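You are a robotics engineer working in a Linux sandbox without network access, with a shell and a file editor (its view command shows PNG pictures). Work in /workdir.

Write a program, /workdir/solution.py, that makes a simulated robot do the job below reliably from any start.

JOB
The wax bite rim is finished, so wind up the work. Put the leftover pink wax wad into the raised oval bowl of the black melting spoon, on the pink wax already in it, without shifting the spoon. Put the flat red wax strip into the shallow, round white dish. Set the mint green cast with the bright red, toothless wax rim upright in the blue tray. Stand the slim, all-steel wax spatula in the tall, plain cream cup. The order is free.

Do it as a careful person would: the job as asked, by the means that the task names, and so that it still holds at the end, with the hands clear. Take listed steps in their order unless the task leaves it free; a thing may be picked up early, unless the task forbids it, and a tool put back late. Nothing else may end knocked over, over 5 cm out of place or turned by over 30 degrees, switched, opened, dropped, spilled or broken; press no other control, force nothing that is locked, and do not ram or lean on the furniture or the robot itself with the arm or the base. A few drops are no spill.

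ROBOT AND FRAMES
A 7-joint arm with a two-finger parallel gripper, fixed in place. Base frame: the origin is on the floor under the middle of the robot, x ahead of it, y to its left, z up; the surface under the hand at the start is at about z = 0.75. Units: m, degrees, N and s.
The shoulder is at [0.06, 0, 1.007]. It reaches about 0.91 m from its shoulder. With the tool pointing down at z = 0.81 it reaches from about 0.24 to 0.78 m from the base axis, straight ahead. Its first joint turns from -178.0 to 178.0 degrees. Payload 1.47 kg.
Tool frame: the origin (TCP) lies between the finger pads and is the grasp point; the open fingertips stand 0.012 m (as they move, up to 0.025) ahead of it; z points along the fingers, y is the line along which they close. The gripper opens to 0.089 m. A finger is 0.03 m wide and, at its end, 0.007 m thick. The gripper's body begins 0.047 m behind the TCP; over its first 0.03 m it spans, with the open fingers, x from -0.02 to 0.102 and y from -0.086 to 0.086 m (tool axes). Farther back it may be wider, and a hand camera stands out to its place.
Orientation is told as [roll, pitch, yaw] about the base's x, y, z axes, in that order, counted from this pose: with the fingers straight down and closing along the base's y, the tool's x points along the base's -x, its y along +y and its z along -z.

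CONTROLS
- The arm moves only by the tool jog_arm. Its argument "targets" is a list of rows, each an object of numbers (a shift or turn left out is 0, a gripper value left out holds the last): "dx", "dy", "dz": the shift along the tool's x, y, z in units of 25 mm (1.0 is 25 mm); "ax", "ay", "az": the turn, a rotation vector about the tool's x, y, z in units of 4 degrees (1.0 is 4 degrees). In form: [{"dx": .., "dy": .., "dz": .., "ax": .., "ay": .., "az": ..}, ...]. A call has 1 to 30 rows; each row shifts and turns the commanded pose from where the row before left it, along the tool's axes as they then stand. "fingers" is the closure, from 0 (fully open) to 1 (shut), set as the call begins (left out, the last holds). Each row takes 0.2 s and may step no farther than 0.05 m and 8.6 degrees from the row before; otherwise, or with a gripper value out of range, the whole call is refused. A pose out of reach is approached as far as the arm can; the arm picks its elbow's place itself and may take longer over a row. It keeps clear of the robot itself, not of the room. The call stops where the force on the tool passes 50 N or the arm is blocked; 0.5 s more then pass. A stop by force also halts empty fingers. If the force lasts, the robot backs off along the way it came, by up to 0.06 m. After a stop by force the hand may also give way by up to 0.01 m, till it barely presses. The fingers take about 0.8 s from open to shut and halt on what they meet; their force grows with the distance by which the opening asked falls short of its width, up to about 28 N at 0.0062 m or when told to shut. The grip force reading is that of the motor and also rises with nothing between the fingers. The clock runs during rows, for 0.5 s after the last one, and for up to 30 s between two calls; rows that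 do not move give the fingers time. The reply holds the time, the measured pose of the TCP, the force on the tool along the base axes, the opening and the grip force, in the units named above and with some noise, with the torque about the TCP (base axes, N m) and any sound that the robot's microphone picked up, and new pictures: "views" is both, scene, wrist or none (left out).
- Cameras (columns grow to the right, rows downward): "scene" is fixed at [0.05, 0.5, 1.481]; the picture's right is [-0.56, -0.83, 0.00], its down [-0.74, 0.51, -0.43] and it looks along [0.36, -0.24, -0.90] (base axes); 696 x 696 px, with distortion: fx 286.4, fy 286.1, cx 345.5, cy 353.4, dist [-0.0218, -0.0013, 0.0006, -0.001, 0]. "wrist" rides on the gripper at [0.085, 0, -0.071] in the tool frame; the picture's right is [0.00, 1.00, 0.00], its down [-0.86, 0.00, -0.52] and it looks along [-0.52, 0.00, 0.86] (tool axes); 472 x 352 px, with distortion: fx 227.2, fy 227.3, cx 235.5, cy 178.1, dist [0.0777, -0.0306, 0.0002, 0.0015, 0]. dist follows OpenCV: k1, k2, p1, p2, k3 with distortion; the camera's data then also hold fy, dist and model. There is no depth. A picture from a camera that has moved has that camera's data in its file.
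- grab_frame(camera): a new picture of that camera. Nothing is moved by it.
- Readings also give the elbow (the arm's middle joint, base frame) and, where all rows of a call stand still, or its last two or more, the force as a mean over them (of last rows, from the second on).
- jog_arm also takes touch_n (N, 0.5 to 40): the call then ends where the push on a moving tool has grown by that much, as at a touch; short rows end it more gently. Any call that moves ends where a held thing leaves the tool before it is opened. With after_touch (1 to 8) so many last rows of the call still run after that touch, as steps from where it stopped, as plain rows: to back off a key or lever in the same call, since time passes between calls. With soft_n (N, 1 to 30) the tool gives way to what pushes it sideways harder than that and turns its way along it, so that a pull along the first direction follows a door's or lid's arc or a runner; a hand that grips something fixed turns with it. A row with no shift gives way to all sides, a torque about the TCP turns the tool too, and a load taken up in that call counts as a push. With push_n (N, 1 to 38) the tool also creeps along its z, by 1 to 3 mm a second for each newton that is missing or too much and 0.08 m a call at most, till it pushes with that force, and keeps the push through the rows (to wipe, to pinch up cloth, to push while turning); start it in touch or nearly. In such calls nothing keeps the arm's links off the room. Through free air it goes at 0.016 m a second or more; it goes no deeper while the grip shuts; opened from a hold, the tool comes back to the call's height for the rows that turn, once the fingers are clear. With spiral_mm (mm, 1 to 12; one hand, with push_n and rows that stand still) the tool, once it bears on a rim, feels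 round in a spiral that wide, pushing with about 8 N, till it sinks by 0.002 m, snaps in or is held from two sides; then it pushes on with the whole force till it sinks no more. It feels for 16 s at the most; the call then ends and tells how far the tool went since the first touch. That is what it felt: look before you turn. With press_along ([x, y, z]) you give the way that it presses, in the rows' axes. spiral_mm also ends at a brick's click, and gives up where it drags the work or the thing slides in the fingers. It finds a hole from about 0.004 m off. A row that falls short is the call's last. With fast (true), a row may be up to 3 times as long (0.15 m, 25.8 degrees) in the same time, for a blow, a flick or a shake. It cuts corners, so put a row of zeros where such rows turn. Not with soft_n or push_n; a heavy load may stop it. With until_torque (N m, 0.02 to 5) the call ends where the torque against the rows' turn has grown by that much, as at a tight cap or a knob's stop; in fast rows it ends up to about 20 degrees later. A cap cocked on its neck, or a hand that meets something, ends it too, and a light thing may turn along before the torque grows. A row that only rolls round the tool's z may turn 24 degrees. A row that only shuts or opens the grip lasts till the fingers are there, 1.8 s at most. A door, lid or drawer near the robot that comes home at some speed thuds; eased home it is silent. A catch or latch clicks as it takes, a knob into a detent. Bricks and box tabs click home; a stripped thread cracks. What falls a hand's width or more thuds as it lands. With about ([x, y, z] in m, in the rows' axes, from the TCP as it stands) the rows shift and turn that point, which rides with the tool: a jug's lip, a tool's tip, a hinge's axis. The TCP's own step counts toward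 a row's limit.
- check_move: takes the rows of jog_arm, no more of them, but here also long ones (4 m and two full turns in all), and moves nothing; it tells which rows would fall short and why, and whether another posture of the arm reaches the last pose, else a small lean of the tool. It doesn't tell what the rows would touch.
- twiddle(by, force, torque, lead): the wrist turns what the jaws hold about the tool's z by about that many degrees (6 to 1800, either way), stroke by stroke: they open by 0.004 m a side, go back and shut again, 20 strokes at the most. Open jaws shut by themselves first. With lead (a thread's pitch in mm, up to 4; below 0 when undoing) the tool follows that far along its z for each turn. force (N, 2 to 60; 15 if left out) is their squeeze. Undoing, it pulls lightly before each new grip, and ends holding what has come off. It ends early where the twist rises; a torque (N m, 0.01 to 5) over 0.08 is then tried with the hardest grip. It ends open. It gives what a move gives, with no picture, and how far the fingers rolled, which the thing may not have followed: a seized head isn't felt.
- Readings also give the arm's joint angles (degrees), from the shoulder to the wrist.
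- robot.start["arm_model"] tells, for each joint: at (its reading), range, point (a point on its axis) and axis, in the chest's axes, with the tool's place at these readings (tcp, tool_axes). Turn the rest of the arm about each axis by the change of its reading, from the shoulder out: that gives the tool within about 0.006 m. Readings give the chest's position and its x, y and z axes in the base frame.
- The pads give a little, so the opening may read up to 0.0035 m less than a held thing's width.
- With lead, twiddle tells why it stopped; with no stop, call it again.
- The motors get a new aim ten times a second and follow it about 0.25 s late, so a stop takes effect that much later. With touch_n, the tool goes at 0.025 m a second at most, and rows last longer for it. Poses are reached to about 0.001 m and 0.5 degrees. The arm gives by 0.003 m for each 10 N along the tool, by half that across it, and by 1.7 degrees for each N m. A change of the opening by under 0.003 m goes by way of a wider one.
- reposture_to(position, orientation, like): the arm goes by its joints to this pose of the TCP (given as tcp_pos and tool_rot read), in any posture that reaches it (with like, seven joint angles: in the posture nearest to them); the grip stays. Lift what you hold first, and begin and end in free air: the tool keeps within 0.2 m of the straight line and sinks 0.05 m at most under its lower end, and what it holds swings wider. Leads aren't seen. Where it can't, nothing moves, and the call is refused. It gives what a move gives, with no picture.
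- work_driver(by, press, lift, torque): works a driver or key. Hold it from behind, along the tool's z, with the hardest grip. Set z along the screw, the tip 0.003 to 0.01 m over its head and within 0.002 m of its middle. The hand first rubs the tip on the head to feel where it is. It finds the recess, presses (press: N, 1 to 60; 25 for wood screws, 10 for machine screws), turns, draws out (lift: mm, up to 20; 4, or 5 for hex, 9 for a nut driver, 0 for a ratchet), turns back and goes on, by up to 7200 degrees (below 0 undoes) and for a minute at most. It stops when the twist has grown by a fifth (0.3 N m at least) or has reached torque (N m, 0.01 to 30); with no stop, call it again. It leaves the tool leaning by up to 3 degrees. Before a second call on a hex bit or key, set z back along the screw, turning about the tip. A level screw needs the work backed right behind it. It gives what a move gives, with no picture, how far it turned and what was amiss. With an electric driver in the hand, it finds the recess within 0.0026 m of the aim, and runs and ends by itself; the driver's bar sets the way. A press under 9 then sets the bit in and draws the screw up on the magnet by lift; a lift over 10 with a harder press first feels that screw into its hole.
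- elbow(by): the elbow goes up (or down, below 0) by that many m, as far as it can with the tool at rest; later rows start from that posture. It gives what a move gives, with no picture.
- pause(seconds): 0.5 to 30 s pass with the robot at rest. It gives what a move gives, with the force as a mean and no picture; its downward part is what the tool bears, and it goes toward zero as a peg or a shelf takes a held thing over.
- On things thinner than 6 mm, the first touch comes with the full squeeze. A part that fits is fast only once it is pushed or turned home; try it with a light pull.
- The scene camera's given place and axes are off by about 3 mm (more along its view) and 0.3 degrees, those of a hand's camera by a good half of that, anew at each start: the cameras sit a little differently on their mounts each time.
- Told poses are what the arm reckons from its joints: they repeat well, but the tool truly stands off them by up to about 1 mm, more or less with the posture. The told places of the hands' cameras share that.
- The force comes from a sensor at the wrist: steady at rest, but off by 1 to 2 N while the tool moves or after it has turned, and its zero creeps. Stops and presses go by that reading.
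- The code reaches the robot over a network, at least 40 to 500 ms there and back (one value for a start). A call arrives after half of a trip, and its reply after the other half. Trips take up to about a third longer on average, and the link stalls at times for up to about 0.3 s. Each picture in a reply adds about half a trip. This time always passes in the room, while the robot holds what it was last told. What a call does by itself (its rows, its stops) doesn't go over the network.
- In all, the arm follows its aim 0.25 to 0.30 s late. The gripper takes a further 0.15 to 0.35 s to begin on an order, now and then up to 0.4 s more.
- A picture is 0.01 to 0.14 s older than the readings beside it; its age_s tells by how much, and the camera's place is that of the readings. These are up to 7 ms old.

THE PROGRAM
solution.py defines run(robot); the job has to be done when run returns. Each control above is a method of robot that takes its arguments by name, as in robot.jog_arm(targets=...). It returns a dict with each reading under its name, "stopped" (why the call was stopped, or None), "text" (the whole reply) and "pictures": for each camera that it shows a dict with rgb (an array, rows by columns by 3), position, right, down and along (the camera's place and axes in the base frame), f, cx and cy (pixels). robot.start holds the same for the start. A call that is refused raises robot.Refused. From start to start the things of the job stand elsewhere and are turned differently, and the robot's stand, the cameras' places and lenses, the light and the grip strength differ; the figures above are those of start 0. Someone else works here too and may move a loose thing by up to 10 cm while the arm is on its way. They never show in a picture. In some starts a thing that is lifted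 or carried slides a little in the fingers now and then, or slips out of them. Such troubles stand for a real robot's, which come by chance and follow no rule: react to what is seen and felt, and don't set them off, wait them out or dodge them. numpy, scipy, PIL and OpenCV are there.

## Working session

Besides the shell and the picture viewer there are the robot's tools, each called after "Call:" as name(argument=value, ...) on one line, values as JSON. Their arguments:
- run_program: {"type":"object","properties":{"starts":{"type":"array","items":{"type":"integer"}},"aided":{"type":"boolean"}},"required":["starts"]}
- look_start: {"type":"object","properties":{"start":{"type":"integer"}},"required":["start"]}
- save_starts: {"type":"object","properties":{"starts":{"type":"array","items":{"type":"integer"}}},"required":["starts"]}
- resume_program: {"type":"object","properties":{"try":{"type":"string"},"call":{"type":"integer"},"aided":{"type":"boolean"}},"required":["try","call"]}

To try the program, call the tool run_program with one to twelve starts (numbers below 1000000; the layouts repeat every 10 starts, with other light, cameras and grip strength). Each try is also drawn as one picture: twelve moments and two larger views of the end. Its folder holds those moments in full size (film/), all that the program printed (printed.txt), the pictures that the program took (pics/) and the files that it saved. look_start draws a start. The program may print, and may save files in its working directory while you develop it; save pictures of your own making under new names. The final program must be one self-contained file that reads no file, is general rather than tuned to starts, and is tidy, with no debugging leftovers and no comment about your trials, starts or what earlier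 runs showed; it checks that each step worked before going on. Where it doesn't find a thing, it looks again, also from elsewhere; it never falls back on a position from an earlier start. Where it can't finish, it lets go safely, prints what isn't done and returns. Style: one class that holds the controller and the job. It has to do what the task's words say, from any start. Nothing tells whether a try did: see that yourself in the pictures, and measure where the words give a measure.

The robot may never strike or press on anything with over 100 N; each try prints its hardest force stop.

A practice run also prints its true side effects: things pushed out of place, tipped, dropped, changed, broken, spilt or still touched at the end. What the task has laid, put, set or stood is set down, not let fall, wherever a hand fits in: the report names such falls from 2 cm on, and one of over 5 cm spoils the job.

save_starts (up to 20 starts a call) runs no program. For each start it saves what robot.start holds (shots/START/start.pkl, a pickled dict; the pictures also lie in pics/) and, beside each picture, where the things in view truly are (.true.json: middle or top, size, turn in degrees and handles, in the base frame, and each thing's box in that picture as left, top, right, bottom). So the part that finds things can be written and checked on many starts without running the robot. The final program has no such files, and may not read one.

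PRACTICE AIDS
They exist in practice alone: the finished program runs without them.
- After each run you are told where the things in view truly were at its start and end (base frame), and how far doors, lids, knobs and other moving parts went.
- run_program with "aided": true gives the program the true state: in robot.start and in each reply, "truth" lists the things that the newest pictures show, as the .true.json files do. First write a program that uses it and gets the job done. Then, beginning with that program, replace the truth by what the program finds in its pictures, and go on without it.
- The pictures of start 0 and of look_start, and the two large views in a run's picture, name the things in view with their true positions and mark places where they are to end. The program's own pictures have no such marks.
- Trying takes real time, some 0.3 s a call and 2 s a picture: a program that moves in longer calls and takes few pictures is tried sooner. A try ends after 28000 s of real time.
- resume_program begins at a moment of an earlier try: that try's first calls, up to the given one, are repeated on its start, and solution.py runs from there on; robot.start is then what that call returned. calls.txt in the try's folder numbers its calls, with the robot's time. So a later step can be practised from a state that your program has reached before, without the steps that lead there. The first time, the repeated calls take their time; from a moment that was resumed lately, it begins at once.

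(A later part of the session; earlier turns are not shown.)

```bash
cd /workdir/dev && wc -l p*.py && cat p0_head.py p1_geom.py p2_motion.py
```

```text
   93 p0_head.py
  183 p1_geom.py
  161 p2_motion.py
  347 p3_vision.py
  100 p4_plan.py
  257 p5_job.py
   14 pl.py
 1155 total
"""Winds up the wax work at a dental bench: wad, strip, cast and spatula go to their places.

Lengths are in m and angles in degrees. A pose is (position, rotation matrix) of the TCP in the
base frame; a spot is (x, y, heading) of a thing on the bench.
"""
from itertools import product

import cv2
import numpy as np
from scipy.spatial.transform import Rotation

TABLE = 0.75
UP = np.array([0.0, 0.0, 1.0])

# The robot.
DOWN = np.diag([-1.0, 1.0, -1.0])
CAMERA = np.array([0.085, 0.0, -0.071])
FULL_GAP = 0.0893
TIP_AT_GAP = ([0.0, 0.008, 0.022, 0.036, 0.049, 0.062, 0.076, 0.089],
              [0.0243, 0.0248, 0.025, 0.0245, 0.0229, 0.0203, 0.0168, 0.0121])
HAND_LENGTH, WRIST_OFFSET = 0.247, 0.076
WRIST_REACH = (0.17, 0.638)
MIDDLE_SPIN = 15   # the tool swivels half a turn to either side of this
HOVER = 0.055      # height over the grasp for the last look
RELEASE = 0.014    # by how much the fingers open to let go
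ROUNDS, ATTEMPTS = 3, 6

# Things to move: size along and across the heading, height, and the fingertips' height over the
# bench in the grasp. Each hold is the camera's side and the grip's shift, both counted from the
# thing's heading, and a cost; a skewed grip turns the thing straight as it shuts.
LOADS = {
    "cast": dict(goal="tray", size=(0.060, 0.063, 0.031), tips=0.005, skews=(0,),
                 holds=[(90, 0, 0), (270, 0, 0), (0, -0.007, 0.7), (180, -0.007, 0.7)]),
    "strip": dict(goal="dish", size=(0.046, 0.012, 0.005), tips=0.0, skews=(0, -12, 12, -24, 24),
                  holds=[(side, shift, 70 * abs(shift)) for side in (0, 180)
                         for shift in (0, -0.01, 0.01, -0.019, 0.019)]),
    "wad": dict(goal="bowl", size=(0.040, 0.026, 0.020), tips=0.005, skews=(0, -15, 15),
                holds=[(0, 0, 0), (180, 0, 0), (90, 0, 4), (270, 0, 4)]),
    "spatula": dict(goal="cup", size=(0.165, 0.006, 0.006), tips=0.0, skews=(0,),
                    holds=[(0, 0.04, 0), (180, -0.04, 0), (180, 0.04, 2.5), (0, -0.04, 2.5)]),
}
# Where they go: heights of the floor and the rim over the bench, and the outer size.
GOALS = {
    "tray": dict(floor=0.004, rim=0.030, size=(0.160, 0.110)),
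    "dish": dict(floor=0.003, rim=0.016, size=(0.093, 0.093)),
    "bowl": dict(floor=0.068, rim=0.074, size=(0.066, 0.041)),
    "cup": dict(floor=0.005, rim=0.095, size=(0.067, 0.067)),
}
TIN_OFFSET, TIN_RADIUS, TIN_HEIGHT = 0.094, 0.034, 0.038

# Marks on the upright cast, in mm: toward its front, to its left, up.
CAST_RIM = [(-11, -23.5, 28), (-5, -22.5, 28), (1, -21, 28), (7, -18.5, 28), (13, -15, 28),
            (18, -10, 28), (21, -4, 28), (22, 2, 28), (21.5, 8, 28), (20, 13, 28), (3, 22, 27)]
CAST_MINT = [(-23, -23, 19), (-23, -11, 16), (-24, 0, 16), (-24, 11, 16), (-22, 22, 25), (-11, 22, 26)]
CAST_PALATE = [(-10, -9, 19), (-11, 9, 19), (2, -6, 19), (2, 8, 19), (-5, 0, 19)]

# A fit scores 1 where all of a thing's marks are seen as they should be.
LIKELY, FOUND, SURE = 0.42, 0.58, 0.8
THINGS = ("cast", "tray", "bowl", "cup", "dish", "wad", "strip", "spatula")   # the plainest first

# The open parts of the desk and of the bench before and beside it, counted from the middle of the
# desk's front edge: (left, right), (front, back).
DESK_LENGTH = 0.80
WORK_AREAS = [((-0.85, 0.28), (-0.275, 0.21)), ((-0.85, 0.40), (0.0, 0.21)), ((-0.85, -0.40), (-0.275, 0.35))]
# What stands on and over the desk, likewise, with (bottom, top) and a radius added all round.
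DESK_FITTINGS = {
    "lamp": ((0.062, 0.062), (0.168, 0.168), (0.0, 0.035), 0.043),
    "flame": ((0.062, 0.062), (0.168, 0.168), (0.0, 0.08), 0.012),
    "torch": ((0.32, 0.32), (0.103, 0.103), (0.0, 0.15), 0.028),
    "lighter": ((0.18, 0.25), (0.17, 0.30), (0.0, 0.015), 0.0),
    "left cases": ((-0.33, -0.04), (0.18, 0.50), (0.0, 0.05), 0.0),
    "middle cases": ((-0.04, 0.14), (0.22, 0.50), (0.0, 0.04), 0.0),
    "right cases": ((0.23, 0.40), (0.18, 0.50), (0.0, 0.08), 0.0),
    "piles": ((-0.40, 0.40), (0.27, 0.50), (0.0, 0.20), 0.0),
    "phone": ((-0.45, -0.32), (0.17, 0.50), (0.0, 0.16), 0.0),
    "shelf": ((-0.42, 0.42), (0.18, 0.50), (0.21, 0.80), 0.0),
    "post": ((0.38, 0.55), (0.17, 0.50), (0.0, 1.50), 0.0),
}


class WaxBench:
    """The controller and the job."""

    def __init__(self, robot):
        self.robot = robot
        self.state = robot.start
        self.shoulder = np.add(robot.start["chest position"], robot.start["arm_model"]["point"][0])
        self.spots = {}
        self.placed = set()
        self.load = None
        self.load_pose = None
        self.grasp = None

    # ------------------------------------------------------------------ geometry

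    @staticmethod
    def wrap(angle):
        return (angle + 180) % 360 - 180

    @staticmethod
    def unit(heading):
        return np.array([np.cos(np.radians(heading)), np.sin(np.radians(heading)), 0.0])

    @staticmethod
    def heading(vector):
        return np.degrees(np.arctan2(vector[1], vector[0]))

    @staticmethod
    def apart(a, b):
        return np.hypot(a[0] - b[0], a[1] - b[1])

    @staticmethod
    def turn(rotation_vector):
        return Rotation.from_rotvec(rotation_vector, degrees=True).as_matrix()

    @staticmethod
    def point(spot, height=0.0):
        return np.array([spot[0], spot[1], TABLE + height])

    @staticmethod
    def tip(gap):
        """How far the fingertips stand ahead of the TCP."""
        return np.interp(gap, *TIP_AT_GAP)

    def azimuth(self, point):
        return self.heading(point[:2] - self.shoulder[:2])

    def attitude(self, facing, lean=(0, 0, 0)):
        """The tool with its camera toward a heading and its fingers swung out along `lean`."""
        return self.turn(np.cross(lean, UP)) @ self.turn(UP * (facing - 180)) @ DOWN

    def facing_and_lean(self, rotation):
        axis = rotation[:, 2]
        lean = self.unit(self.heading(axis)) * np.degrees(np.arccos(np.clip(-axis[2], -1, 1)))
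        return self.heading(self.turn(np.cross(UP, lean)) @ rotation[:, 0]), lean

    def spin(self, pose):
        """The tool's swivel from where its camera stands on the side away from the robot."""
        swivel = self.facing_and_lean(pose[1])[0] - self.azimuth(pose[0])
        return MIDDLE_SPIN + self.wrap(swivel - MIDDLE_SPIN)

    def wrist(self, pose):
        """The wrist's centre and the direction of its bending axis."""
        axis = pose[1][:, 2]
        knuckle = pose[0] - HAND_LENGTH * axis
        across = np.cross(axis, self.shoulder - knuckle)
        across /= np.linalg.norm(across) + 1e-9
        return knuckle + WRIST_OFFSET * np.cross(across, axis), across

    def in_reach(self, pose):
        distance = np.linalg.norm(self.wrist(pose)[0] - self.shoulder)
        return WRIST_REACH[0] < distance < WRIST_REACH[1]

    def on_desk(self, right, back, height=0.0):
        desk = self.spots["desk"]
        return self.point(desk, height) + right * self.unit(desk[2]) + back * self.unit(desk[2] + 90)

    def on_bench(self, places, margin=0.0):
        """Which places lie in the open part of the bench, by a margin."""
        desk = self.spots["desk"]
        right, back = np.moveaxis((places[..., :2] - desk[:2]) @ self.turn(UP * desk[2])[:2, :2], -1, 0)
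        return np.any([(a + margin < right) & (right < b - margin) & (c + margin < back) & (back < d - margin)
                       for (a, b), (c, d) in WORK_AREAS], axis=0)

    def lies_in(self, name, holder):
        """Whether a thing's outline is within the rim of the tray or the dish."""
        if holder not in self.spots:
            return False
        spot, middle = self.spots[name], self.spots[holder]
        outline = self.rings(LOADS[name]["size"], 2, [0], 0)[0] @ self.turn(UP * spot[2]).T + self.point(spot)
        local = ((outline - self.point(middle)) @ self.turn(UP * middle[2]))[:, :2] / GOALS[holder]["size"]
        return np.linalg.norm(local, np.inf if holder == "tray" else 2, axis=1).max() < 0.47

    def ground(self, name):
        """The height over the bench of what a thing lies on."""
        return sum(GOALS[holder]["floor"] for holder in ("tray", "dish") if self.lies_in(name, holder))

    # ------------------------------------------------------------------ clearance

    def obstacles(self, without=()):
        """Upright rounded boxes as rows of: centre (3), heading, half sizes (3), radius."""
        boxes = []

        def add(foot, heading, length, width, height, radius=0.0):
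            boxes.append([*(foot + UP * height / 2), heading,
                          length / 2 - radius, width / 2 - radius, height / 2, radius])

        for name, spot in self.spots.items():
            if name in without or name == self.load:
                continue
            foot, along, across = self.point(spot), self.unit(spot[2]), self.unit(spot[2] + 90)
            if name == "desk":
                for right, back, height, radius in DESK_FITTINGS.values():
                    add(self.on_desk(np.mean(right), np.mean(back), height[0]), spot[2],
                        np.ptp(right) + 2 * radius, np.ptp(back) + 2 * radius, np.ptp(height), radius)
            elif name in LOADS:
                add(foot, spot[2], *LOADS[name]["size"], min(LOADS[name]["size"][:2]) / 3)
            elif name == "tray":
                (length, width), rim = GOALS[name]["size"], GOALS[name]["rim"]
                for side in (-0.5, 0.5):
                    add(foot + side * (length - 0.008) * along, spot[2], 0.008, width, rim)
                    add(foot + side * (width - 0.008) * across, spot[2], length, 0.008, rim)
            elif name == "dish":
                (width, _), rim = GOALS[name]["size"], GOALS[name]["rim"]
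                for side in range(0, 360, 30):
                    add(foot + (width / 2 - 0.003) * self.unit(side), side, 0.006, width / 4, rim)
            elif name == "bowl":
                (length, width), rim = GOALS[name]["size"], GOALS[name]["rim"]
                heap = 0.016 * ("wad" in self.placed)
                add(foot + UP * (rim - 0.016), spot[2], length, width, 0.016 + heap, width / 2)
                add(foot - 0.055 * along + UP * TIN_HEIGHT, spot[2], 0.055, 0.012, rim - TIN_HEIGHT)
                add(foot - TIN_OFFSET * along, 0, 2 * TIN_RADIUS, 2 * TIN_RADIUS, TIN_HEIGHT, TIN_RADIUS)
            else:
                (width, _), rim = GOALS[name]["size"], GOALS[name]["rim"]
                add(foot, 0, width, width, rim, width / 2)
                if "spatula" in self.placed:
                    add(foot + UP * rim, 0, 0.13, 0.13, 0.075, 0.065)
        return np.reshape(boxes, (-1, 8))

    def hand_balls(self, gap):
        """The hand as rows of: centre (3) in the tool frame, radius."""
        tip, pad = self.tip(gap), gap / 2
        balls = [(0, 0, -0.074, 0.028), (-0.043, 0, -0.102, 0.03), (0.092, 0, -0.085, 0.026),
                 (0.06, 0, -0.11, 0.015), (0, 0, -0.18, 0.05), (0, 0, -HAND_LENGTH, 0.052)]
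        for side in (-1, 1):
            for x, (back, radius) in product((-0.011, 0, 0.011),
                                             ((0.004, 0.0045), (0.014, 0.006), (0.027, 0.007))):
                balls.append((x, side * (pad + radius), tip - back, radius))
            balls += [(0, side * (pad + 0.011), tip - 0.044, 0.016),
                      (0, side * (pad + 0.018), tip - 0.06, 0.018),
                      (0, side * (0.042 + 0.28 * gap), -0.066, 0.02),
                      (0, side * 0.027, -0.074, 0.028), (0, side * 0.02, -0.105, 0.036),
                      (0, side * 0.018, -0.14, 0.038)]
        return np.array(balls)

    def all_balls(self):
        """The hand with what it holds, or else at any opening."""
        if self.load:
            return np.vstack([self.hand_balls(self.gap), self.load_balls()])
        return np.vstack([self.hand_balls(FULL_GAP), self.hand_balls(0.02)])

    def load_balls(self):
        """The held thing, in the same form."""
        length, width, height = LOADS[self.load]["size"]
        radius = height / 2
        centre, axes = self.load_pose
        grid = product(np.linspace(-1, 1, int(length / height) + 1) * (length / 2 - radius),
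                       (radius - width / 2, width / 2 - radius))
        return np.array([[*(centre + axes @ (x, y, 0)), radius] for x, y in grid])

    @staticmethod
    def outside(a, b):
        """The signed distance from a corner's solid, given the distances beyond its two faces."""
        return np.hypot(np.maximum(a, 0), np.maximum(b, 0)) + np.minimum(np.maximum(a, b), 0)

    def distances(self, points, boxes):
        """How far each point is beside each box, and how far over or under it."""
        x, y, z = np.moveaxis(points[..., None, :] - boxes[:, :3], -1, 0)
        cos, sin = np.cos(np.radians(boxes[:, 3])), np.sin(np.radians(boxes[:, 3]))
        level = self.outside(abs(x * cos + y * sin) - boxes[:, 4], abs(y * cos - x * sin) - boxes[:, 5])
        return level - boxes[:, 7], abs(z) - boxes[:, 6]

    def clearance(self, poses, balls, boxes):
        """The least distance between the boxes and the balls, with the wrist, at these poses."""
        centres = []
        for pose in poses:
            wrist, across = self.wrist(pose)
            centres += [pose[0] + balls[:, :3] @ pose[1].T, wrist + np.outer((-0.06, 0, 0.06), across)]
        radii = np.tile(np.append(balls[:, 3], [0.052] * 3), len(poses))
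        return (self.outside(*self.distances(np.vstack(centres), boxes)) - radii[:, None]).min(initial=np.inf)

    @staticmethod
    def headroom(poses, balls):
        """The least height of the balls over the bench."""
        return min((p[2] + balls[:, :3] @ r[2] - balls[:, 3]).min() for p, r in poses) - TABLE

    # ------------------------------------------------------------------ motion

    @property
    def pose(self):
        rotation = Rotation.from_euler("xyz", self.state["tool_rot"], degrees=True)
        return np.array(self.state["tcp_pos"]), rotation.as_matrix() @ DOWN

    @property
    def gap(self):
        return self.state["finger_gap"]

    @staticmethod
    def rows(poses):
        """The rows of jog_arm that lead from the first pose through the others."""
        rows = []
        for (p, r), (next_p, next_r) in zip(poses, poses[1:]):
            shift = r.T @ (next_p - p) / 0.025
            turn = Rotation.from_matrix(r.T @ next_r).as_rotvec(degrees=True) / 4
            rows.append(dict(zip(("dx", "dy", "dz", "ax", "ay", "az"), map(float, (*shift, *turn)))))
        return rows

    def line(self, start, end, pace, near_sweep=0.0, bend=np.zeros((2, 3))):
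        """Eased poses along a line; the tool swivels the way that is nearest near_sweep."""
        (facing, lean), (end_facing, end_lean) = (self.facing_and_lean(p[1]) for p in (start, end))
        sweep = near_sweep + self.wrap(end_facing - facing - near_sweep)
        knots = np.linspace(start[0], end[0], len(bend)) + bend
        steps = int(max(np.linalg.norm(np.diff(knots, axis=0), axis=1).sum() / 0.045,
                        (abs(sweep) + np.linalg.norm(end_lean - lean)) / 7.8) / pace) + 1
        positions, shares = self.spread(knots, 2 * steps + 1), np.linspace(0, 1, 2 * steps + 1)
        return [(positions[i], self.attitude(facing + shares[i] * sweep, lean + shares[i] * (end_lean - lean)))
                for i in (*range(1, 2 * steps, 2), 2 * steps)]

    def spin_now(self):
        by_joint = -self.state["joint angles"][6]
        return by_joint + self.wrap(self.spin(self.pose) - by_joint)

    def detour(self, start, end):
        """The sideways bend that best keeps a load over bare bench, where a slip does no harm."""
        normal = self.unit(self.heading(end - start) + 90)
        bends = np.array([np.outer((0, a, (a + b) / 2, b, 0), normal)
                          for a, b in product(np.linspace(-0.18, 0.18, 13), repeat=2)])
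        tracks = np.linspace(start, end, 41) + [self.spread(bend, 41) for bend in bends]
        boxes = self.obstacles(without=[LOADS[self.load]["goal"]])
        beside = self.distances(tracks, boxes)[0].min(-1) - LOADS[self.load]["size"][1] / 2
        radius = np.linalg.norm((tracks - self.shoulder)[..., :2], axis=2)
        risk = (self.ramp(beside, 0.035, -0.005) + ~self.on_bench(tracks, 0.06) + 3 * ~self.on_bench(tracks, 0.03)
                + 3 * (radius > max(radius[0, 0], radius[0, -1], 0.62) + 0.01))
        lengths = np.linalg.norm(np.diff(tracks, axis=1), axis=2)
        return bends[(lengths * (1 + 10 * risk[:, 1:])).sum(1).argmin()]

    @staticmethod
    def spread(knots, count):
        """So many evenly spaced values along a chain of vectors."""
        shares = np.linspace(0, len(knots) - 1, count)
        return np.transpose([np.interp(shares, range(len(knots)), values) for values in knots.T])

    def route(self, end):
        """Up, across and down to a pose, no higher than the things on the way call for."""
        start, pace = self.pose, 0.7 if self.load else 1.0
        sweep = self.spin(end) - self.spin_now() + self.wrap(self.azimuth(end[0]) - self.azimuth(start[0]))
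        balls, boxes = self.all_balls(), self.obstacles()
        inward = np.outer((0, -0.7, -1, -0.7, 0), self.unit(self.azimuth((start[0] + end[0]) / 2)))
        ways = list(product(np.arange(0.04, 0.36, 0.02), np.multiply.outer((0, 0.05, 0.1), inward)))
        if self.load:
            ways = list(product(np.arange(0.05, 0.15, 0.015), [self.detour(start[0], end[0])])) + ways
        best = None
        for level, bend in ways:
            first, last = ((p + UP * max(0.0, TABLE + level - p[2]), r) for p, r in (start, end))
            across = self.line(first, last, pace, sweep, bend)
            stretch = max(np.linalg.norm(self.wrist(p)[0] - self.shoulder) for p in across)
            room = min(self.clearance(across, balls, boxes), self.headroom(across, balls),
                       WRIST_REACH[1] + 0.02 - stretch)
            if best is None or room > best[0] + 0.001:
                best = room, first, across, last
            if room >= 0.015:
                break
        _, first, across, last = best
        rise = self.line(start, first, pace) if first[0][2] > start[0][2] else []
        sink = self.line(last, end, pace) if last[0][2] > end[0][2] else []
        return rise + across + sink

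    def jog(self, rows, **options):
        """One call of jog_arm. Where the fingers have met, the load is taken to lie under the hand."""
        self.state = self.robot.jog_arm(targets=rows, **options)
        if self.load and self.gap < 0.001:
            self.lose_load()

    def lose_load(self):
        (position, rotation), (centre, axes) = self.pose, self.load_pose
        self.spots[self.load] = np.append((position + rotation @ centre)[:2], self.heading(rotation @ axes[:, 0]))
        self.load = None

    def follow(self, poses, **options):
        """Runs through the poses. Returns whether the last one was reached with nothing amiss."""
        rows, load = [], self.load
        for row in self.rows([self.pose] + poses):
            parts = int(max(np.linalg.norm([row[k + a] for a in "xyz"]) for k in "da") / 1.99) + 1
            rows += [{key: value / parts for key, value in row.items()}] * parts
        for first in range(0, len(rows), 30):
            self.jog(rows[first:first + 30], **options)
            if self.state["stopped"] or self.load != load:
                return False
        return self.miss(poses[-1]) < 0.012

    def miss(self, pose):
        """How far the tool is off a pose, with a turn counted at a hand's length."""
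        here = self.pose
        angle = Rotation.from_matrix(here[1].T @ pose[1]).magnitude()
        return max(np.linalg.norm(here[0] - pose[0]), 0.1 * angle)

    def slide(self, pose, pace=0.5, **options):
        return self.follow(self.line(self.pose, pose, pace), **options)

    def shift(self, vector, pace=0.5, **options):
        return self.slide((self.pose[0] + vector, self.pose[1]), pace, **options)

    def travel(self, pose):
        """Goes to a pose by a free route. An empty hand opens on the way."""
        return self.follow(self.route(pose), **({} if self.load else {"fingers": 0.0}))

    def can_travel(self, pose):
        path = self.route(pose)
        path = path[::-(len(path) // 29 + 1)][::-1]
        return "would fall short" not in self.robot.check_move(targets=self.rows([self.pose] + path))

    def lookout(self, azimuth, radius=0.52):
        """A high pose, clear of everything, from which the hand camera overlooks the bench."""
        rotation = self.attitude(azimuth, 30 * self.unit(azimuth))
        return self.point(self.shoulder, 0.43) + radius * self.unit(azimuth) - rotation @ CAMERA, rotation

    def right_elbow(self):
        """Where the elbow has drifted to the side, brings it back on top, high over the bench."""
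        azimuth = self.azimuth(self.pose[0])
        if abs(self.state["joint angles"][2]) > 55 and self.travel(self.lookout(azimuth)):
            try:
                self.state = self.robot.reposture_to(
                    position=self.state["tcp_pos"], orientation=self.state["tool_rot"],
                    like=[float(azimuth), -20, 0, 125, 0, 45, 0])
            except self.robot.Refused:
                self.state = self.robot.elbow(by=0.2)

    def feel(self, vector, force, step=0.0015):
        """Creeps along a vector. Returns whether it ended at a touch."""
        position, rotation = self.pose
        count = int(np.linalg.norm(vector) / step) + 1
        self.follow([(position + vector * (i + 1) / count, rotation) for i in range(count)], touch_n=force)
        return bool(self.state["stopped"])

    @staticmethod
    def closure(gap):
        return float(np.clip(1 - gap / FULL_GAP, 0, 1))

    def set_gap(self, gap):
        """Moves the fingers and waits till they rest."""
        self.jog([{}] * 3, fingers=self.closure(gap))
        for _ in range(4):
            before = self.gap
            self.jog([{}])
            if abs(self.gap - before) < 0.0006:
                break
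```

```bash
cd /workdir/dev && cat p3_vision.py
```

```text
    # ------------------------------------------------------------------ pictures

    def make_view(self, picture, on_hand=True):
        """(projection matrix, image) with the lens straightened and the hand blanked out.

        The image's channels are logarithms, so that shadows and exposure hardly matter:
        of the brightness, of red over green and of blue over green.
        """
        lens = np.array([[picture["f"], 0, picture["cx"]],
                         [0, picture.get("fy", picture["f"]), picture["cy"]], [0, 0, 1]])
        axes = np.array([picture["right"], picture["down"], picture["along"]])
        matrix = lens @ np.column_stack([axes, -axes @ picture["position"]])
        rgb = cv2.GaussianBlur(np.asarray(picture["rgb"], np.float32), (0, 0), 0.5)
        red, green, blue = np.moveaxis(np.log(rgb + 8), 2, 0)
        maps = cv2.initUndistortRectifyMap(lens, np.asarray(picture.get("dist", [0.0] * 5), float),
                                           None, lens, red.shape[::-1], cv2.CV_32FC1)
        image = cv2.remap(np.dstack([(red + green + blue) / 3, red - green, blue - green]),
                          *maps, cv2.INTER_LINEAR, borderValue=[np.nan] * 3)
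        if on_hand:
            for part in self.blind_parts():
                pixels = self.project(matrix, self.pose[0] + part @ self.pose[1].T)
                cv2.fillConvexPoly(image, cv2.convexHull(pixels.astype(np.int32)), [np.nan] * 3)
        return matrix, image

    def blind_parts(self):
        """Corners, in the tool frame, of what blocks the hand camera's sight."""
        pad, tip = self.gap / 2, self.tip(self.gap)
        knuckle = [(pad - 0.002, tip - 0.048), (pad + 0.026, tip - 0.048)]
        outlines = (knuckle + [(pad - 0.002, tip + 0.002), (pad + 0.01, tip + 0.002)],
                    knuckle + [(0.003, -0.05), (0.06 + 0.55 * pad, -0.05)])
        parts = [np.array([(x, side * y, z) for x in (-0.018, 0.018) for y, z in outline])
                 for outline in outlines for side in (-1, 1)]
        if self.load:
            centre, axes = self.load_pose
            corners = np.array(list(product((-0.5, 0.5), repeat=3))) * np.add(LOADS[self.load]["size"], 0.006)
            parts.append(centre + corners @ axes.T)
        return parts

    def snap(self, camera="wrist"):
        """A new view, taken once the arm has come to rest."""
        self.jog([{}], views=camera)
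        return self.make_view(self.state["pictures"][camera], camera == "wrist")

    @staticmethod
    def project(matrix, points):
        scaled = points @ matrix[:, :3].T + matrix[:, 3]
        return np.clip(scaled[..., :2] / np.maximum(scaled[..., 2:], 1e-6), -5000, 5000)

    @staticmethod
    def eye(view):
        return -np.linalg.solve(view[0][:, :3], view[0][:, 3])

    def cast_rays(self, view, pixels, height):
        """Where the rays through these pixels meet the level at a height over the bench."""
        rays = np.column_stack([pixels, np.ones(len(pixels))]) @ np.linalg.inv(view[0][:, :3]).T
        eye = self.eye(view)
        return (eye + rays * (TABLE + height - eye[2]) / np.minimum(rays[:, 2:], -1e-6))[:, :2]

    def sample(self, view, points):
        """The three channels at an array of rows of points; NaN where they aren't in sight."""
        pixels = self.project(view[0], points).astype(np.float32)
        values = cv2.remap(view[1], pixels, None, cv2.INTER_LINEAR, borderValue=[np.nan] * 3)
        return np.moveaxis(values, 2, 0)

    def probe(self, view, spots, marks):
        """The three channels at a thing's marks (in its own frame), for each spot that it may have."""
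        x, y, z = np.reshape(marks, (-1, 3)).T
        cos, sin = np.cos(np.radians(spots[:, 2:])), np.sin(np.radians(spots[:, 2:]))
        points = np.stack([spots[:, :1] + x * cos - y * sin, spots[:, 1:2] + x * sin + y * cos,
                           TABLE + z + 0 * cos], axis=-1)
        return self.sample(view, points).reshape(3, len(spots), *np.shape(marks)[:-1])

    @staticmethod
    def rings(size, squareness, offsets, height, count=20):
        """Marks round an oval (squareness 2) or a box, by offset from its edge and by direction."""
        angles = (np.arange(count) + 0.5) * 2 * np.pi / count
        rays = np.column_stack([np.cos(angles), np.sin(angles)])
        edge = rays / np.linalg.norm(rays, squareness, axis=1, keepdims=True)
        normals = np.sign(edge) * abs(edge) ** (squareness - 1) / size[:2]
        normals /= np.linalg.norm(normals, axis=1, keepdims=True)
        marks = edge * size[:2] / 2 + np.multiply.outer(offsets, normals)
        return np.dstack([marks, np.full(marks.shape[:2], height)])

    @staticmethod
    def ramp(value, zero, one):
        return np.clip((value - zero) / (one - zero), 0, 1)

    @staticmethod
    def seen_mean(values, axis, unseen=np.nan):
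        count = np.isfinite(values).sum(axis, keepdims=True)
        return np.where(count, np.nansum(values, axis, keepdims=True) / np.maximum(count, 1), unseen)

    @staticmethod
    def wax(colour):
        """High for red and salmon; nil for grey, for the orange wood and for the lilac mat."""
        return np.maximum(colour[1] - np.maximum(1.6 * colour[2], -1.2 * colour[2] - 0.02), 0)

    def mint(self, colour):
        return self.ramp(-colour[1] - 2 * np.maximum(colour[2], 0), 0.11, 0.2)

    def blue(self, colour):
        return self.ramp(np.minimum(colour[2], -colour[1]), 0.05, 0.14)

    def grey(self, colour):
        return self.ramp(np.hypot(colour[1], colour[2]), 0.25, 0.13)

    # ------------------------------------------------------------------ what things look like
    # Each method rates, for each spot, a row of marks: 1 if as expected, NaN if out of sight.

    def rate_wax(self, view, spots, marks):
        colour = self.probe(view, spots, marks)
        wax, lighter = self.wax(colour), colour[0] - self.seen_mean(colour[0, :, -1:], 2)
        level = self.seen_mean(wax[:, 0], 1)
        glare = self.ramp(lighter, 0.2, 0.45) * self.ramp(self.seen_mean(wax[:, 1:3], (1, 2)), 0.03, 0.08)
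        filled = np.maximum(self.ramp(wax / np.maximum(level, 0.16)[:, None], 0.2, 0.8),
                            glare * self.ramp(level, 0.3, 0.2)[:, None])
        return filled[:, :3].mean(1) - filled[:, 3:].mean(1), level

    def rate_wad(self, view, spots):
        marks = self.rings((0.040, 0.027), 2.7, (-0.008, -0.004, -0.002, 0.002, 0.0045, 0.008), 0.011)
        edge, level = self.rate_wax(view, spots, marks)
        return edge * self.ramp(level, 0.8, 0.62) * self.ramp(level, 0.12, 0.24)

    def rate_strip(self, view, spots):
        marks = self.rings(LOADS["strip"]["size"], 12, (-0.004, -0.003, -0.0015, 0.0015, 0.003, 0.006), 0.004)
        return self.rate_wax(view, spots, marks)[0]

    def rate_cast(self, view, spots):
        spread = np.array([(0, 0, 0), (3, 0, 0), (-3, 0, 0), (0, 3, 0), (0, -3, 0)])[:, None]
        rim, mint, palate = (self.probe(view, spots, (spread + marks) / 1000)
                             for marks in (CAST_RIM, CAST_MINT, CAST_PALATE))
        parts = [self.ramp(self.wax(rim), 0.15, 0.5).mean(1), self.mint(mint).mean(1),
                 self.ramp(np.minimum(palate[1], palate[2]), 0.1, 0.22).mean(1)]
        weakest = np.min([self.seen_mean(part, 1, 1.0) for part in parts], axis=0)
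        return np.hstack(parts) * self.ramp(weakest, -0.3, 0.4)

    def lined(self, colour):
        """How far the edges run lengthwise, for each second cross-section of a band of marks."""
        slopes = np.diff(colour)
        slopes[1] *= 2
        a = slopes[:, :, 2::2]
        alike = [(2 * a * b).sum((0, 3)) / ((a * a + b * b).sum((0, 3)) + 0.008)
                 for b in (slopes[:, :, 1::2], slopes[:, :, :-1:2])]
        return self.ramp(np.minimum(*alike), 0.1, 0.8)

    def rate_standing(self, view, spots):
        """The spatula as it leans out of the cup: a thin line unlike both its flanks."""
        marks = [[(0.36 * z, y, z) for y in np.linspace(-0.0056, 0.0056, 9)] for z in np.linspace(0.03, 0.15, 27)]
        colour = self.probe(view, spots, marks)
        left, right = (colour[:, :, 1::2, 3:6] - colour[:, :, 1::2, flank, None] for flank in (0, -1))
        apart = self.ramp((left * right).sum(0).max(-1), 0.0005, 0.004)
        return apart * (0.5 + 0.5 * self.lined(colour)) * self.grey(colour)[:, 1::2, 4]

    def rate_spatula(self, view, spots):
        """Long parallel edges that end where they should, along a grey shaft with a gleam on top."""
        marks = [[(x, y, 0.0035) for y in np.linspace(-0.0056, 0.0056, 9)] for x in np.linspace(-0.1, 0.1, 101)]
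        colour = self.probe(view, spots, marks)
        lined = self.lined(colour)
        beyond = self.seen_mean(lined[:, :5], 1, 0.4) + self.seen_mean(lined[:, -5:], 1, 0.4)
        light, red, blue = colour[:, :, 24:76].reshape(3, len(spots), 4, 13, 9).mean(3)
        shine = light - red
        gleam = shine[..., 3:6].max(-1) - np.maximum(shine[..., :4].min(-1), shine[..., 5:].min(-1))
        tint = np.hypot(red, blue)[..., 3:6].mean(-1)
        border = np.hypot(red[..., 0] - red[..., -1], blue[..., 0] - blue[..., -1])
        steel = self.ramp(gleam, 0.0, 0.06) * self.ramp(tint, 0.24, 0.14) * self.ramp(border, 0.3, 0.15)
        polish = self.seen_mean(0.3 * np.minimum(gleam, 0.3) - 0.5 * tint, 1)
        return (lined[:, 6:44] - 0.25 * beyond + polish) * self.ramp(self.seen_mean(steel, 1), 0.1, 0.9)

    def rate_tray(self, view, spots):
        rim, size = GOALS["tray"]["rim"], np.array(GOALS["tray"]["size"])
        offsets = -0.012, -0.005, -0.002, 0.002, 0.005, 0.012
        blue = np.minimum(self.blue(self.probe(view, spots, self.rings(size, 14, offsets, rim, 32))),
                          self.blue(self.probe(view, spots, self.rings(size - 0.008, 14, offsets, 0.004, 32))))
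        return blue[:, :3].mean(1) - blue[:, 3:].mean(1)

    def rate_dish(self, view, spots):
        spec = GOALS["dish"]
        marks = self.rings(spec["size"], 2, (-0.018, -0.01, -0.0015, 0.002, 0.005), spec["rim"], 24)
        colour = self.probe(view, spots, marks)
        white = colour[0] - 1.5 * np.hypot(colour[1], colour[2])
        step = white[:, 2:3] - white[:, 3:]
        edge = 0.75 * self.ramp(step, 0, 0.15).mean(1) + 0.25 * self.ramp(step[:, 0], 0, 0.8)
        brighter = self.seen_mean(white[:, :2].mean(1) - white[:, 4], 1)
        return edge * self.grey(colour)[:, :2].mean(1) * self.ramp(brighter, -0.05, 0.1)

    def rate_cup(self, view, spots):
        """A thin pale ring round a shaded hollow."""
        spec = GOALS["cup"]
        colour = self.probe(view, spots, self.rings(spec["size"], 2, (-0.02, -0.007, -0.002, 0.003), spec["rim"], 24))
        deep, wall, rim, outside = np.moveaxis(colour[0], 1, 0)
        ring = (0.35 * self.ramp(rim - wall, -0.03, 0.1) + 0.45 * self.ramp(rim - outside, -0.03, 0.12)
                + 0.2 * self.ramp(2 * rim - wall - outside, 0, 1.2))
        hollow = self.ramp(self.seen_mean(rim - deep, 1), 0.0, 0.25)
        return ring * self.grey(colour)[:, :3].min(1) * hollow

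    def rate_bowl(self, view, spots):
        """Pink wax in a black oval, with the pale tin that bears the spoon behind it."""
        wax = self.probe(view, spots, self.rings((0.053, 0.032), 2, (-0.008, -0.003, -0.0015), 0.068))
        rim = self.probe(view, spots, self.rings((0.053, 0.032), 2, (0.0015, 0.003), 0.07))
        pink = self.ramp(wax[1, :, :2], 0.03, 0.12) * self.ramp(wax[2, :, :2], -0.2, -0.08)
        framed = self.ramp(wax[0, :, 1:].mean(1) - rim[0].mean(1), 0.0, 0.8)
        tin = self.probe(view, spots, self.rings([2 * TIN_RADIUS] * 2, 2, (-0.016, -0.003, 0.005), TIN_HEIGHT, 12)
                         - (TIN_OFFSET, 0, 0))
        pale = self.ramp(tin[0, :, :2] - tin[0, :, 2:], 0.0, 0.4).mean(1) * self.grey(tin)[:, 0]
        return pink.mean(1) * (0.2 + 0.8 * framed) * (0.5 + 0.55 * self.seen_mean(pale, 1, 0.5))

    def rate_desk(self, view, spots):
        """A light, warm top against the dull bench and floor: wood at both ends, a mat between."""
        end, insets = DESK_LENGTH / 2, np.array([0.003, 0.012, 0.03])
        edge = [[(a, inset, 0) for a in np.linspace(-0.37, 0.37, 20)]
                + [(side * (end - inset), b, 0) for side in (-1, 1) for b in np.linspace(0.02, 0.16, 7)]
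                for inset in (*insets, *-insets)]
        light, red, _ = self.probe(view, spots, edge)
        warm = red + 0.25 * light
        wood, mat = (self.probe(view, spots, list(product(rights, (0.025, 0.08, 0.14), [0])))
                     for rights in ((-0.36, -0.25, 0.27, 0.36), (-0.17, -0.05, 0.1, 0.2)))
        (right, _), (back, _), _, radius = DESK_FITTINGS["lamp"]
        lamp = self.probe(view, spots, self.rings([2 * radius] * 2, 2, (-0.003, -0.007, 0.002, 0.007), 0.012)
                          + (right, back, 0))[0]
        return np.hstack([self.ramp(warm[:, :3] - warm[:, 3:], 0.05, 0.25).mean(1),
                          self.ramp(lamp[:, 2:] - lamp[:, :2], 0.1, 0.5).mean(1),
                          self.ramp(np.minimum(wood[1] + 0.05, -wood[2]), 0.08, 0.2),
                          self.ramp(np.minimum(mat[1], mat[2] + 0.03), -0.03, 0.04)])

    # ------------------------------------------------------------------ finding things

    def score(self, name, views, spots, share=0.7):
        """How well each spot fits the views; it counts less if under this share of marks is in sight."""
        scores = []
        for chunk in np.array_split(spots, len(spots) // 2000 + 1):
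            rates = np.array([getattr(self, "rate_" + name)(view, chunk) for view in views])
            in_sight = np.isfinite(rates).any(0).mean(1)
            scores.append(self.seen_mean(rates, (0, 2), 0.0).ravel() * np.minimum(in_sight / share, 1))
        return np.concatenate(scores)

    def fit(self, name, views, spot, share=0.7):
        """Climbs from a spot to the best one near it: (score, spot)."""
        step, turn = {"desk": (0.01, 2), "tray": (0.006, 6), "spatula": (0.002, 1.5),
                      "dish": (0.002, 0), "cup": (0.002, 0)}.get(name, (0.002, 6))
        moves = np.array(list(product((0, -1, 1), repeat=3))) * (step, step, turn)
        if name == "spatula":
            moves = np.vstack([moves, np.outer(np.arange(-12, 13, 3), (step, 0, 0))])
        for scale in (1, 0.5, 0.25):
            for _ in range(8):
                trials = spot + scale * moves @ self.turn(UP * spot[2]).T
                scores = self.score(name, views, trials, share)
                spot = trials[scores.argmax()]
                if scores.argmax() == 0:
                    break
        return scores.max(), spot

    def guesses(self, name, view):
        """Spots worth rating, by what the view shows at them."""
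        colour = np.moveaxis(view[1], 2, 0)
        if name == "spatula":
            return self.line_guesses(view)
        # Each: the pixels that may be its middle, their height, the grid's pitch and the headings.
        likely, height, pitch, headings = {
            "wad": (self.wax(colour) > 0.2, 0.011, 0.004, range(0, 180, 30)),
            "strip": (self.wax(colour) > 0.1, 0.004, 0.004, range(0, 180, 15)),
            "cast": (np.minimum(colour[1], colour[2]) > 0.2, 0.019, 0.005, range(0, 360, 20)),
            "bowl": (self.wax(colour) > 0.15, 0.068, 0.004, range(0, 360, 20)),
            "tray": (self.blue(colour) > 0.5, 0.03, 0.012, range(0, 180, 15)),
            "dish": (self.grey(colour) > 0.5, 0.016, 0.004, [0]),
            "cup": (self.grey(colour) > 0.5, 0.095, 0.003, [0]),
            "desk": (np.isfinite(colour[0]), 0.0, 0.035, range(0, 360, 10))}[name]
        if name in ("tray", "dish"):
            likely |= colour[1] > 0.2
        places = self.cast_rays(view, np.argwhere(likely)[:, ::-1], height)
        places = places[np.linalg.norm(places - self.shoulder[:2], axis=1) < 0.95]
        cells = np.unique(np.round(places / pitch) @ (1, 1j)) * pitch
        return np.column_stack([np.repeat(cells.real, len(headings)), np.repeat(cells.imag, len(headings)),
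                                np.tile(headings, len(cells))])

    def line_guesses(self, view):
        """Spots along the straight edges in a view."""
        light = np.nan_to_num((view[1][..., 0] - 3.2) * 105).clip(0, 255).astype(np.uint8)
        lines = cv2.createLineSegmentDetector(scale=1.0).detect(light)[0]
        spots = []
        if lines is not None:
            for a, b in self.cast_rays(view, lines.reshape(-1, 2), 0.0035).reshape(-1, 2, 2):
                if 0.02 < np.linalg.norm(b - a) < 0.18:
                    heading = self.heading(b - a)
                    spots += [(*((a + b) / 2 + x * self.unit(heading)[:2] + y * self.unit(heading + 90)[:2]), heading)
                              for x in np.linspace(-0.06, 0.06, 9) for y in (-0.002, 0, 0.002)]
        return np.reshape(spots, (-1, 3))

    def plausible(self, name, view, spots):
        """Which spots lie on the open bench, and neither in nor behind another thing."""
        if name == "desk":
            return abs(self.wrap(spots[:, 2] + 90 - self.heading((spots - self.shoulder).T))) < 65
        height = GOALS[name]["rim"] if name in GOALS else LOADS[name]["size"][2]
        tops = spots * (1, 1, 0) + UP * (TABLE + height)
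        rays = self.eye(view) - tops
        sight_lines = tops + np.multiply.outer(np.arange(0, 0.1, 0.012), rays / rays[:, 2:])
        contents = [load for load in LOADS if name in GOALS]
        boxes = self.obstacles(without=[name, *contents])
        boxes = boxes[boxes[:, 2] < TABLE + GOALS["cup"]["rim"]]
        free = self.outside(*self.distances(sight_lines, boxes)).min((0, 2), initial=1) > 0.002
        return free & self.on_bench(spots)

    def search(self, name, views):
        """The best fit of a thing, near its last spot if it has one: (score, spot)."""
        last = self.spots.get(name)
        best = (0.0, None) if last is None else self.fit(name, views, last)
        lead = 0.15 * (best[0] > FOUND)
        for view in views:
            spots = self.guesses(name, view)
            if last is not None:
                spots = spots[np.linalg.norm((spots - last)[:, :2], axis=1) < 0.16]
            elif name != "desk":
                spots = spots[self.on_bench(spots)]
            if not len(spots):
                continue
            scores = self.score(name, [view], spots)
            leading = np.argsort(-scores)[:400]
            spots, scores = spots[leading], scores[leading] * self.plausible(name, view, spots[leading])
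            for _ in range(4):
                if scores.max() < 0.25:
                    break
                guess = spots[scores.argmax()]
                scores[np.linalg.norm((spots - guess)[:, :2], axis=1) < 0.02] = 0
                score, spot = self.fit(name, views, guess)
                if score > best[0] + lead and self.plausible(name, view, spot[None])[0]:
                    best, lead = (score, spot), 0
        return best

    def sight(self, name, views, least=FOUND):
        """Notes a thing's spot if the views show it well enough, and returns whether they do."""
        score, spot = self.search(name, views)
        if score > least:
            self.spots[name] = spot
        return score > least

    def bowl_is_heaped(self, view):
        """Whether the salmon wad covers the bluer pink of the wax in the bowl."""
        marks = self.rings((0.053, 0.032), 2, (-0.009, -0.006, 0.012, 0.02), 0.07)
        colour = self.probe(view, self.spots["bowl"][None], marks).reshape(3, 2, -1)
        _, red, blue = np.subtract(*np.nanmedian(colour, axis=2).T)
        return blue < 0.13 * red

    def cup_is_used(self, view):
        """Whether the spatula is seen leaning out of the cup, to whichever side."""
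        spots = [(*(self.spots["cup"] + aside * self.unit(heading + 90))[:2], heading)
                 for heading in range(0, 360, 4) for aside in np.linspace(-0.012, 0.012, 9)]
        return self.score("standing", [view], np.array(spots), 1.0).max() > FOUND
```

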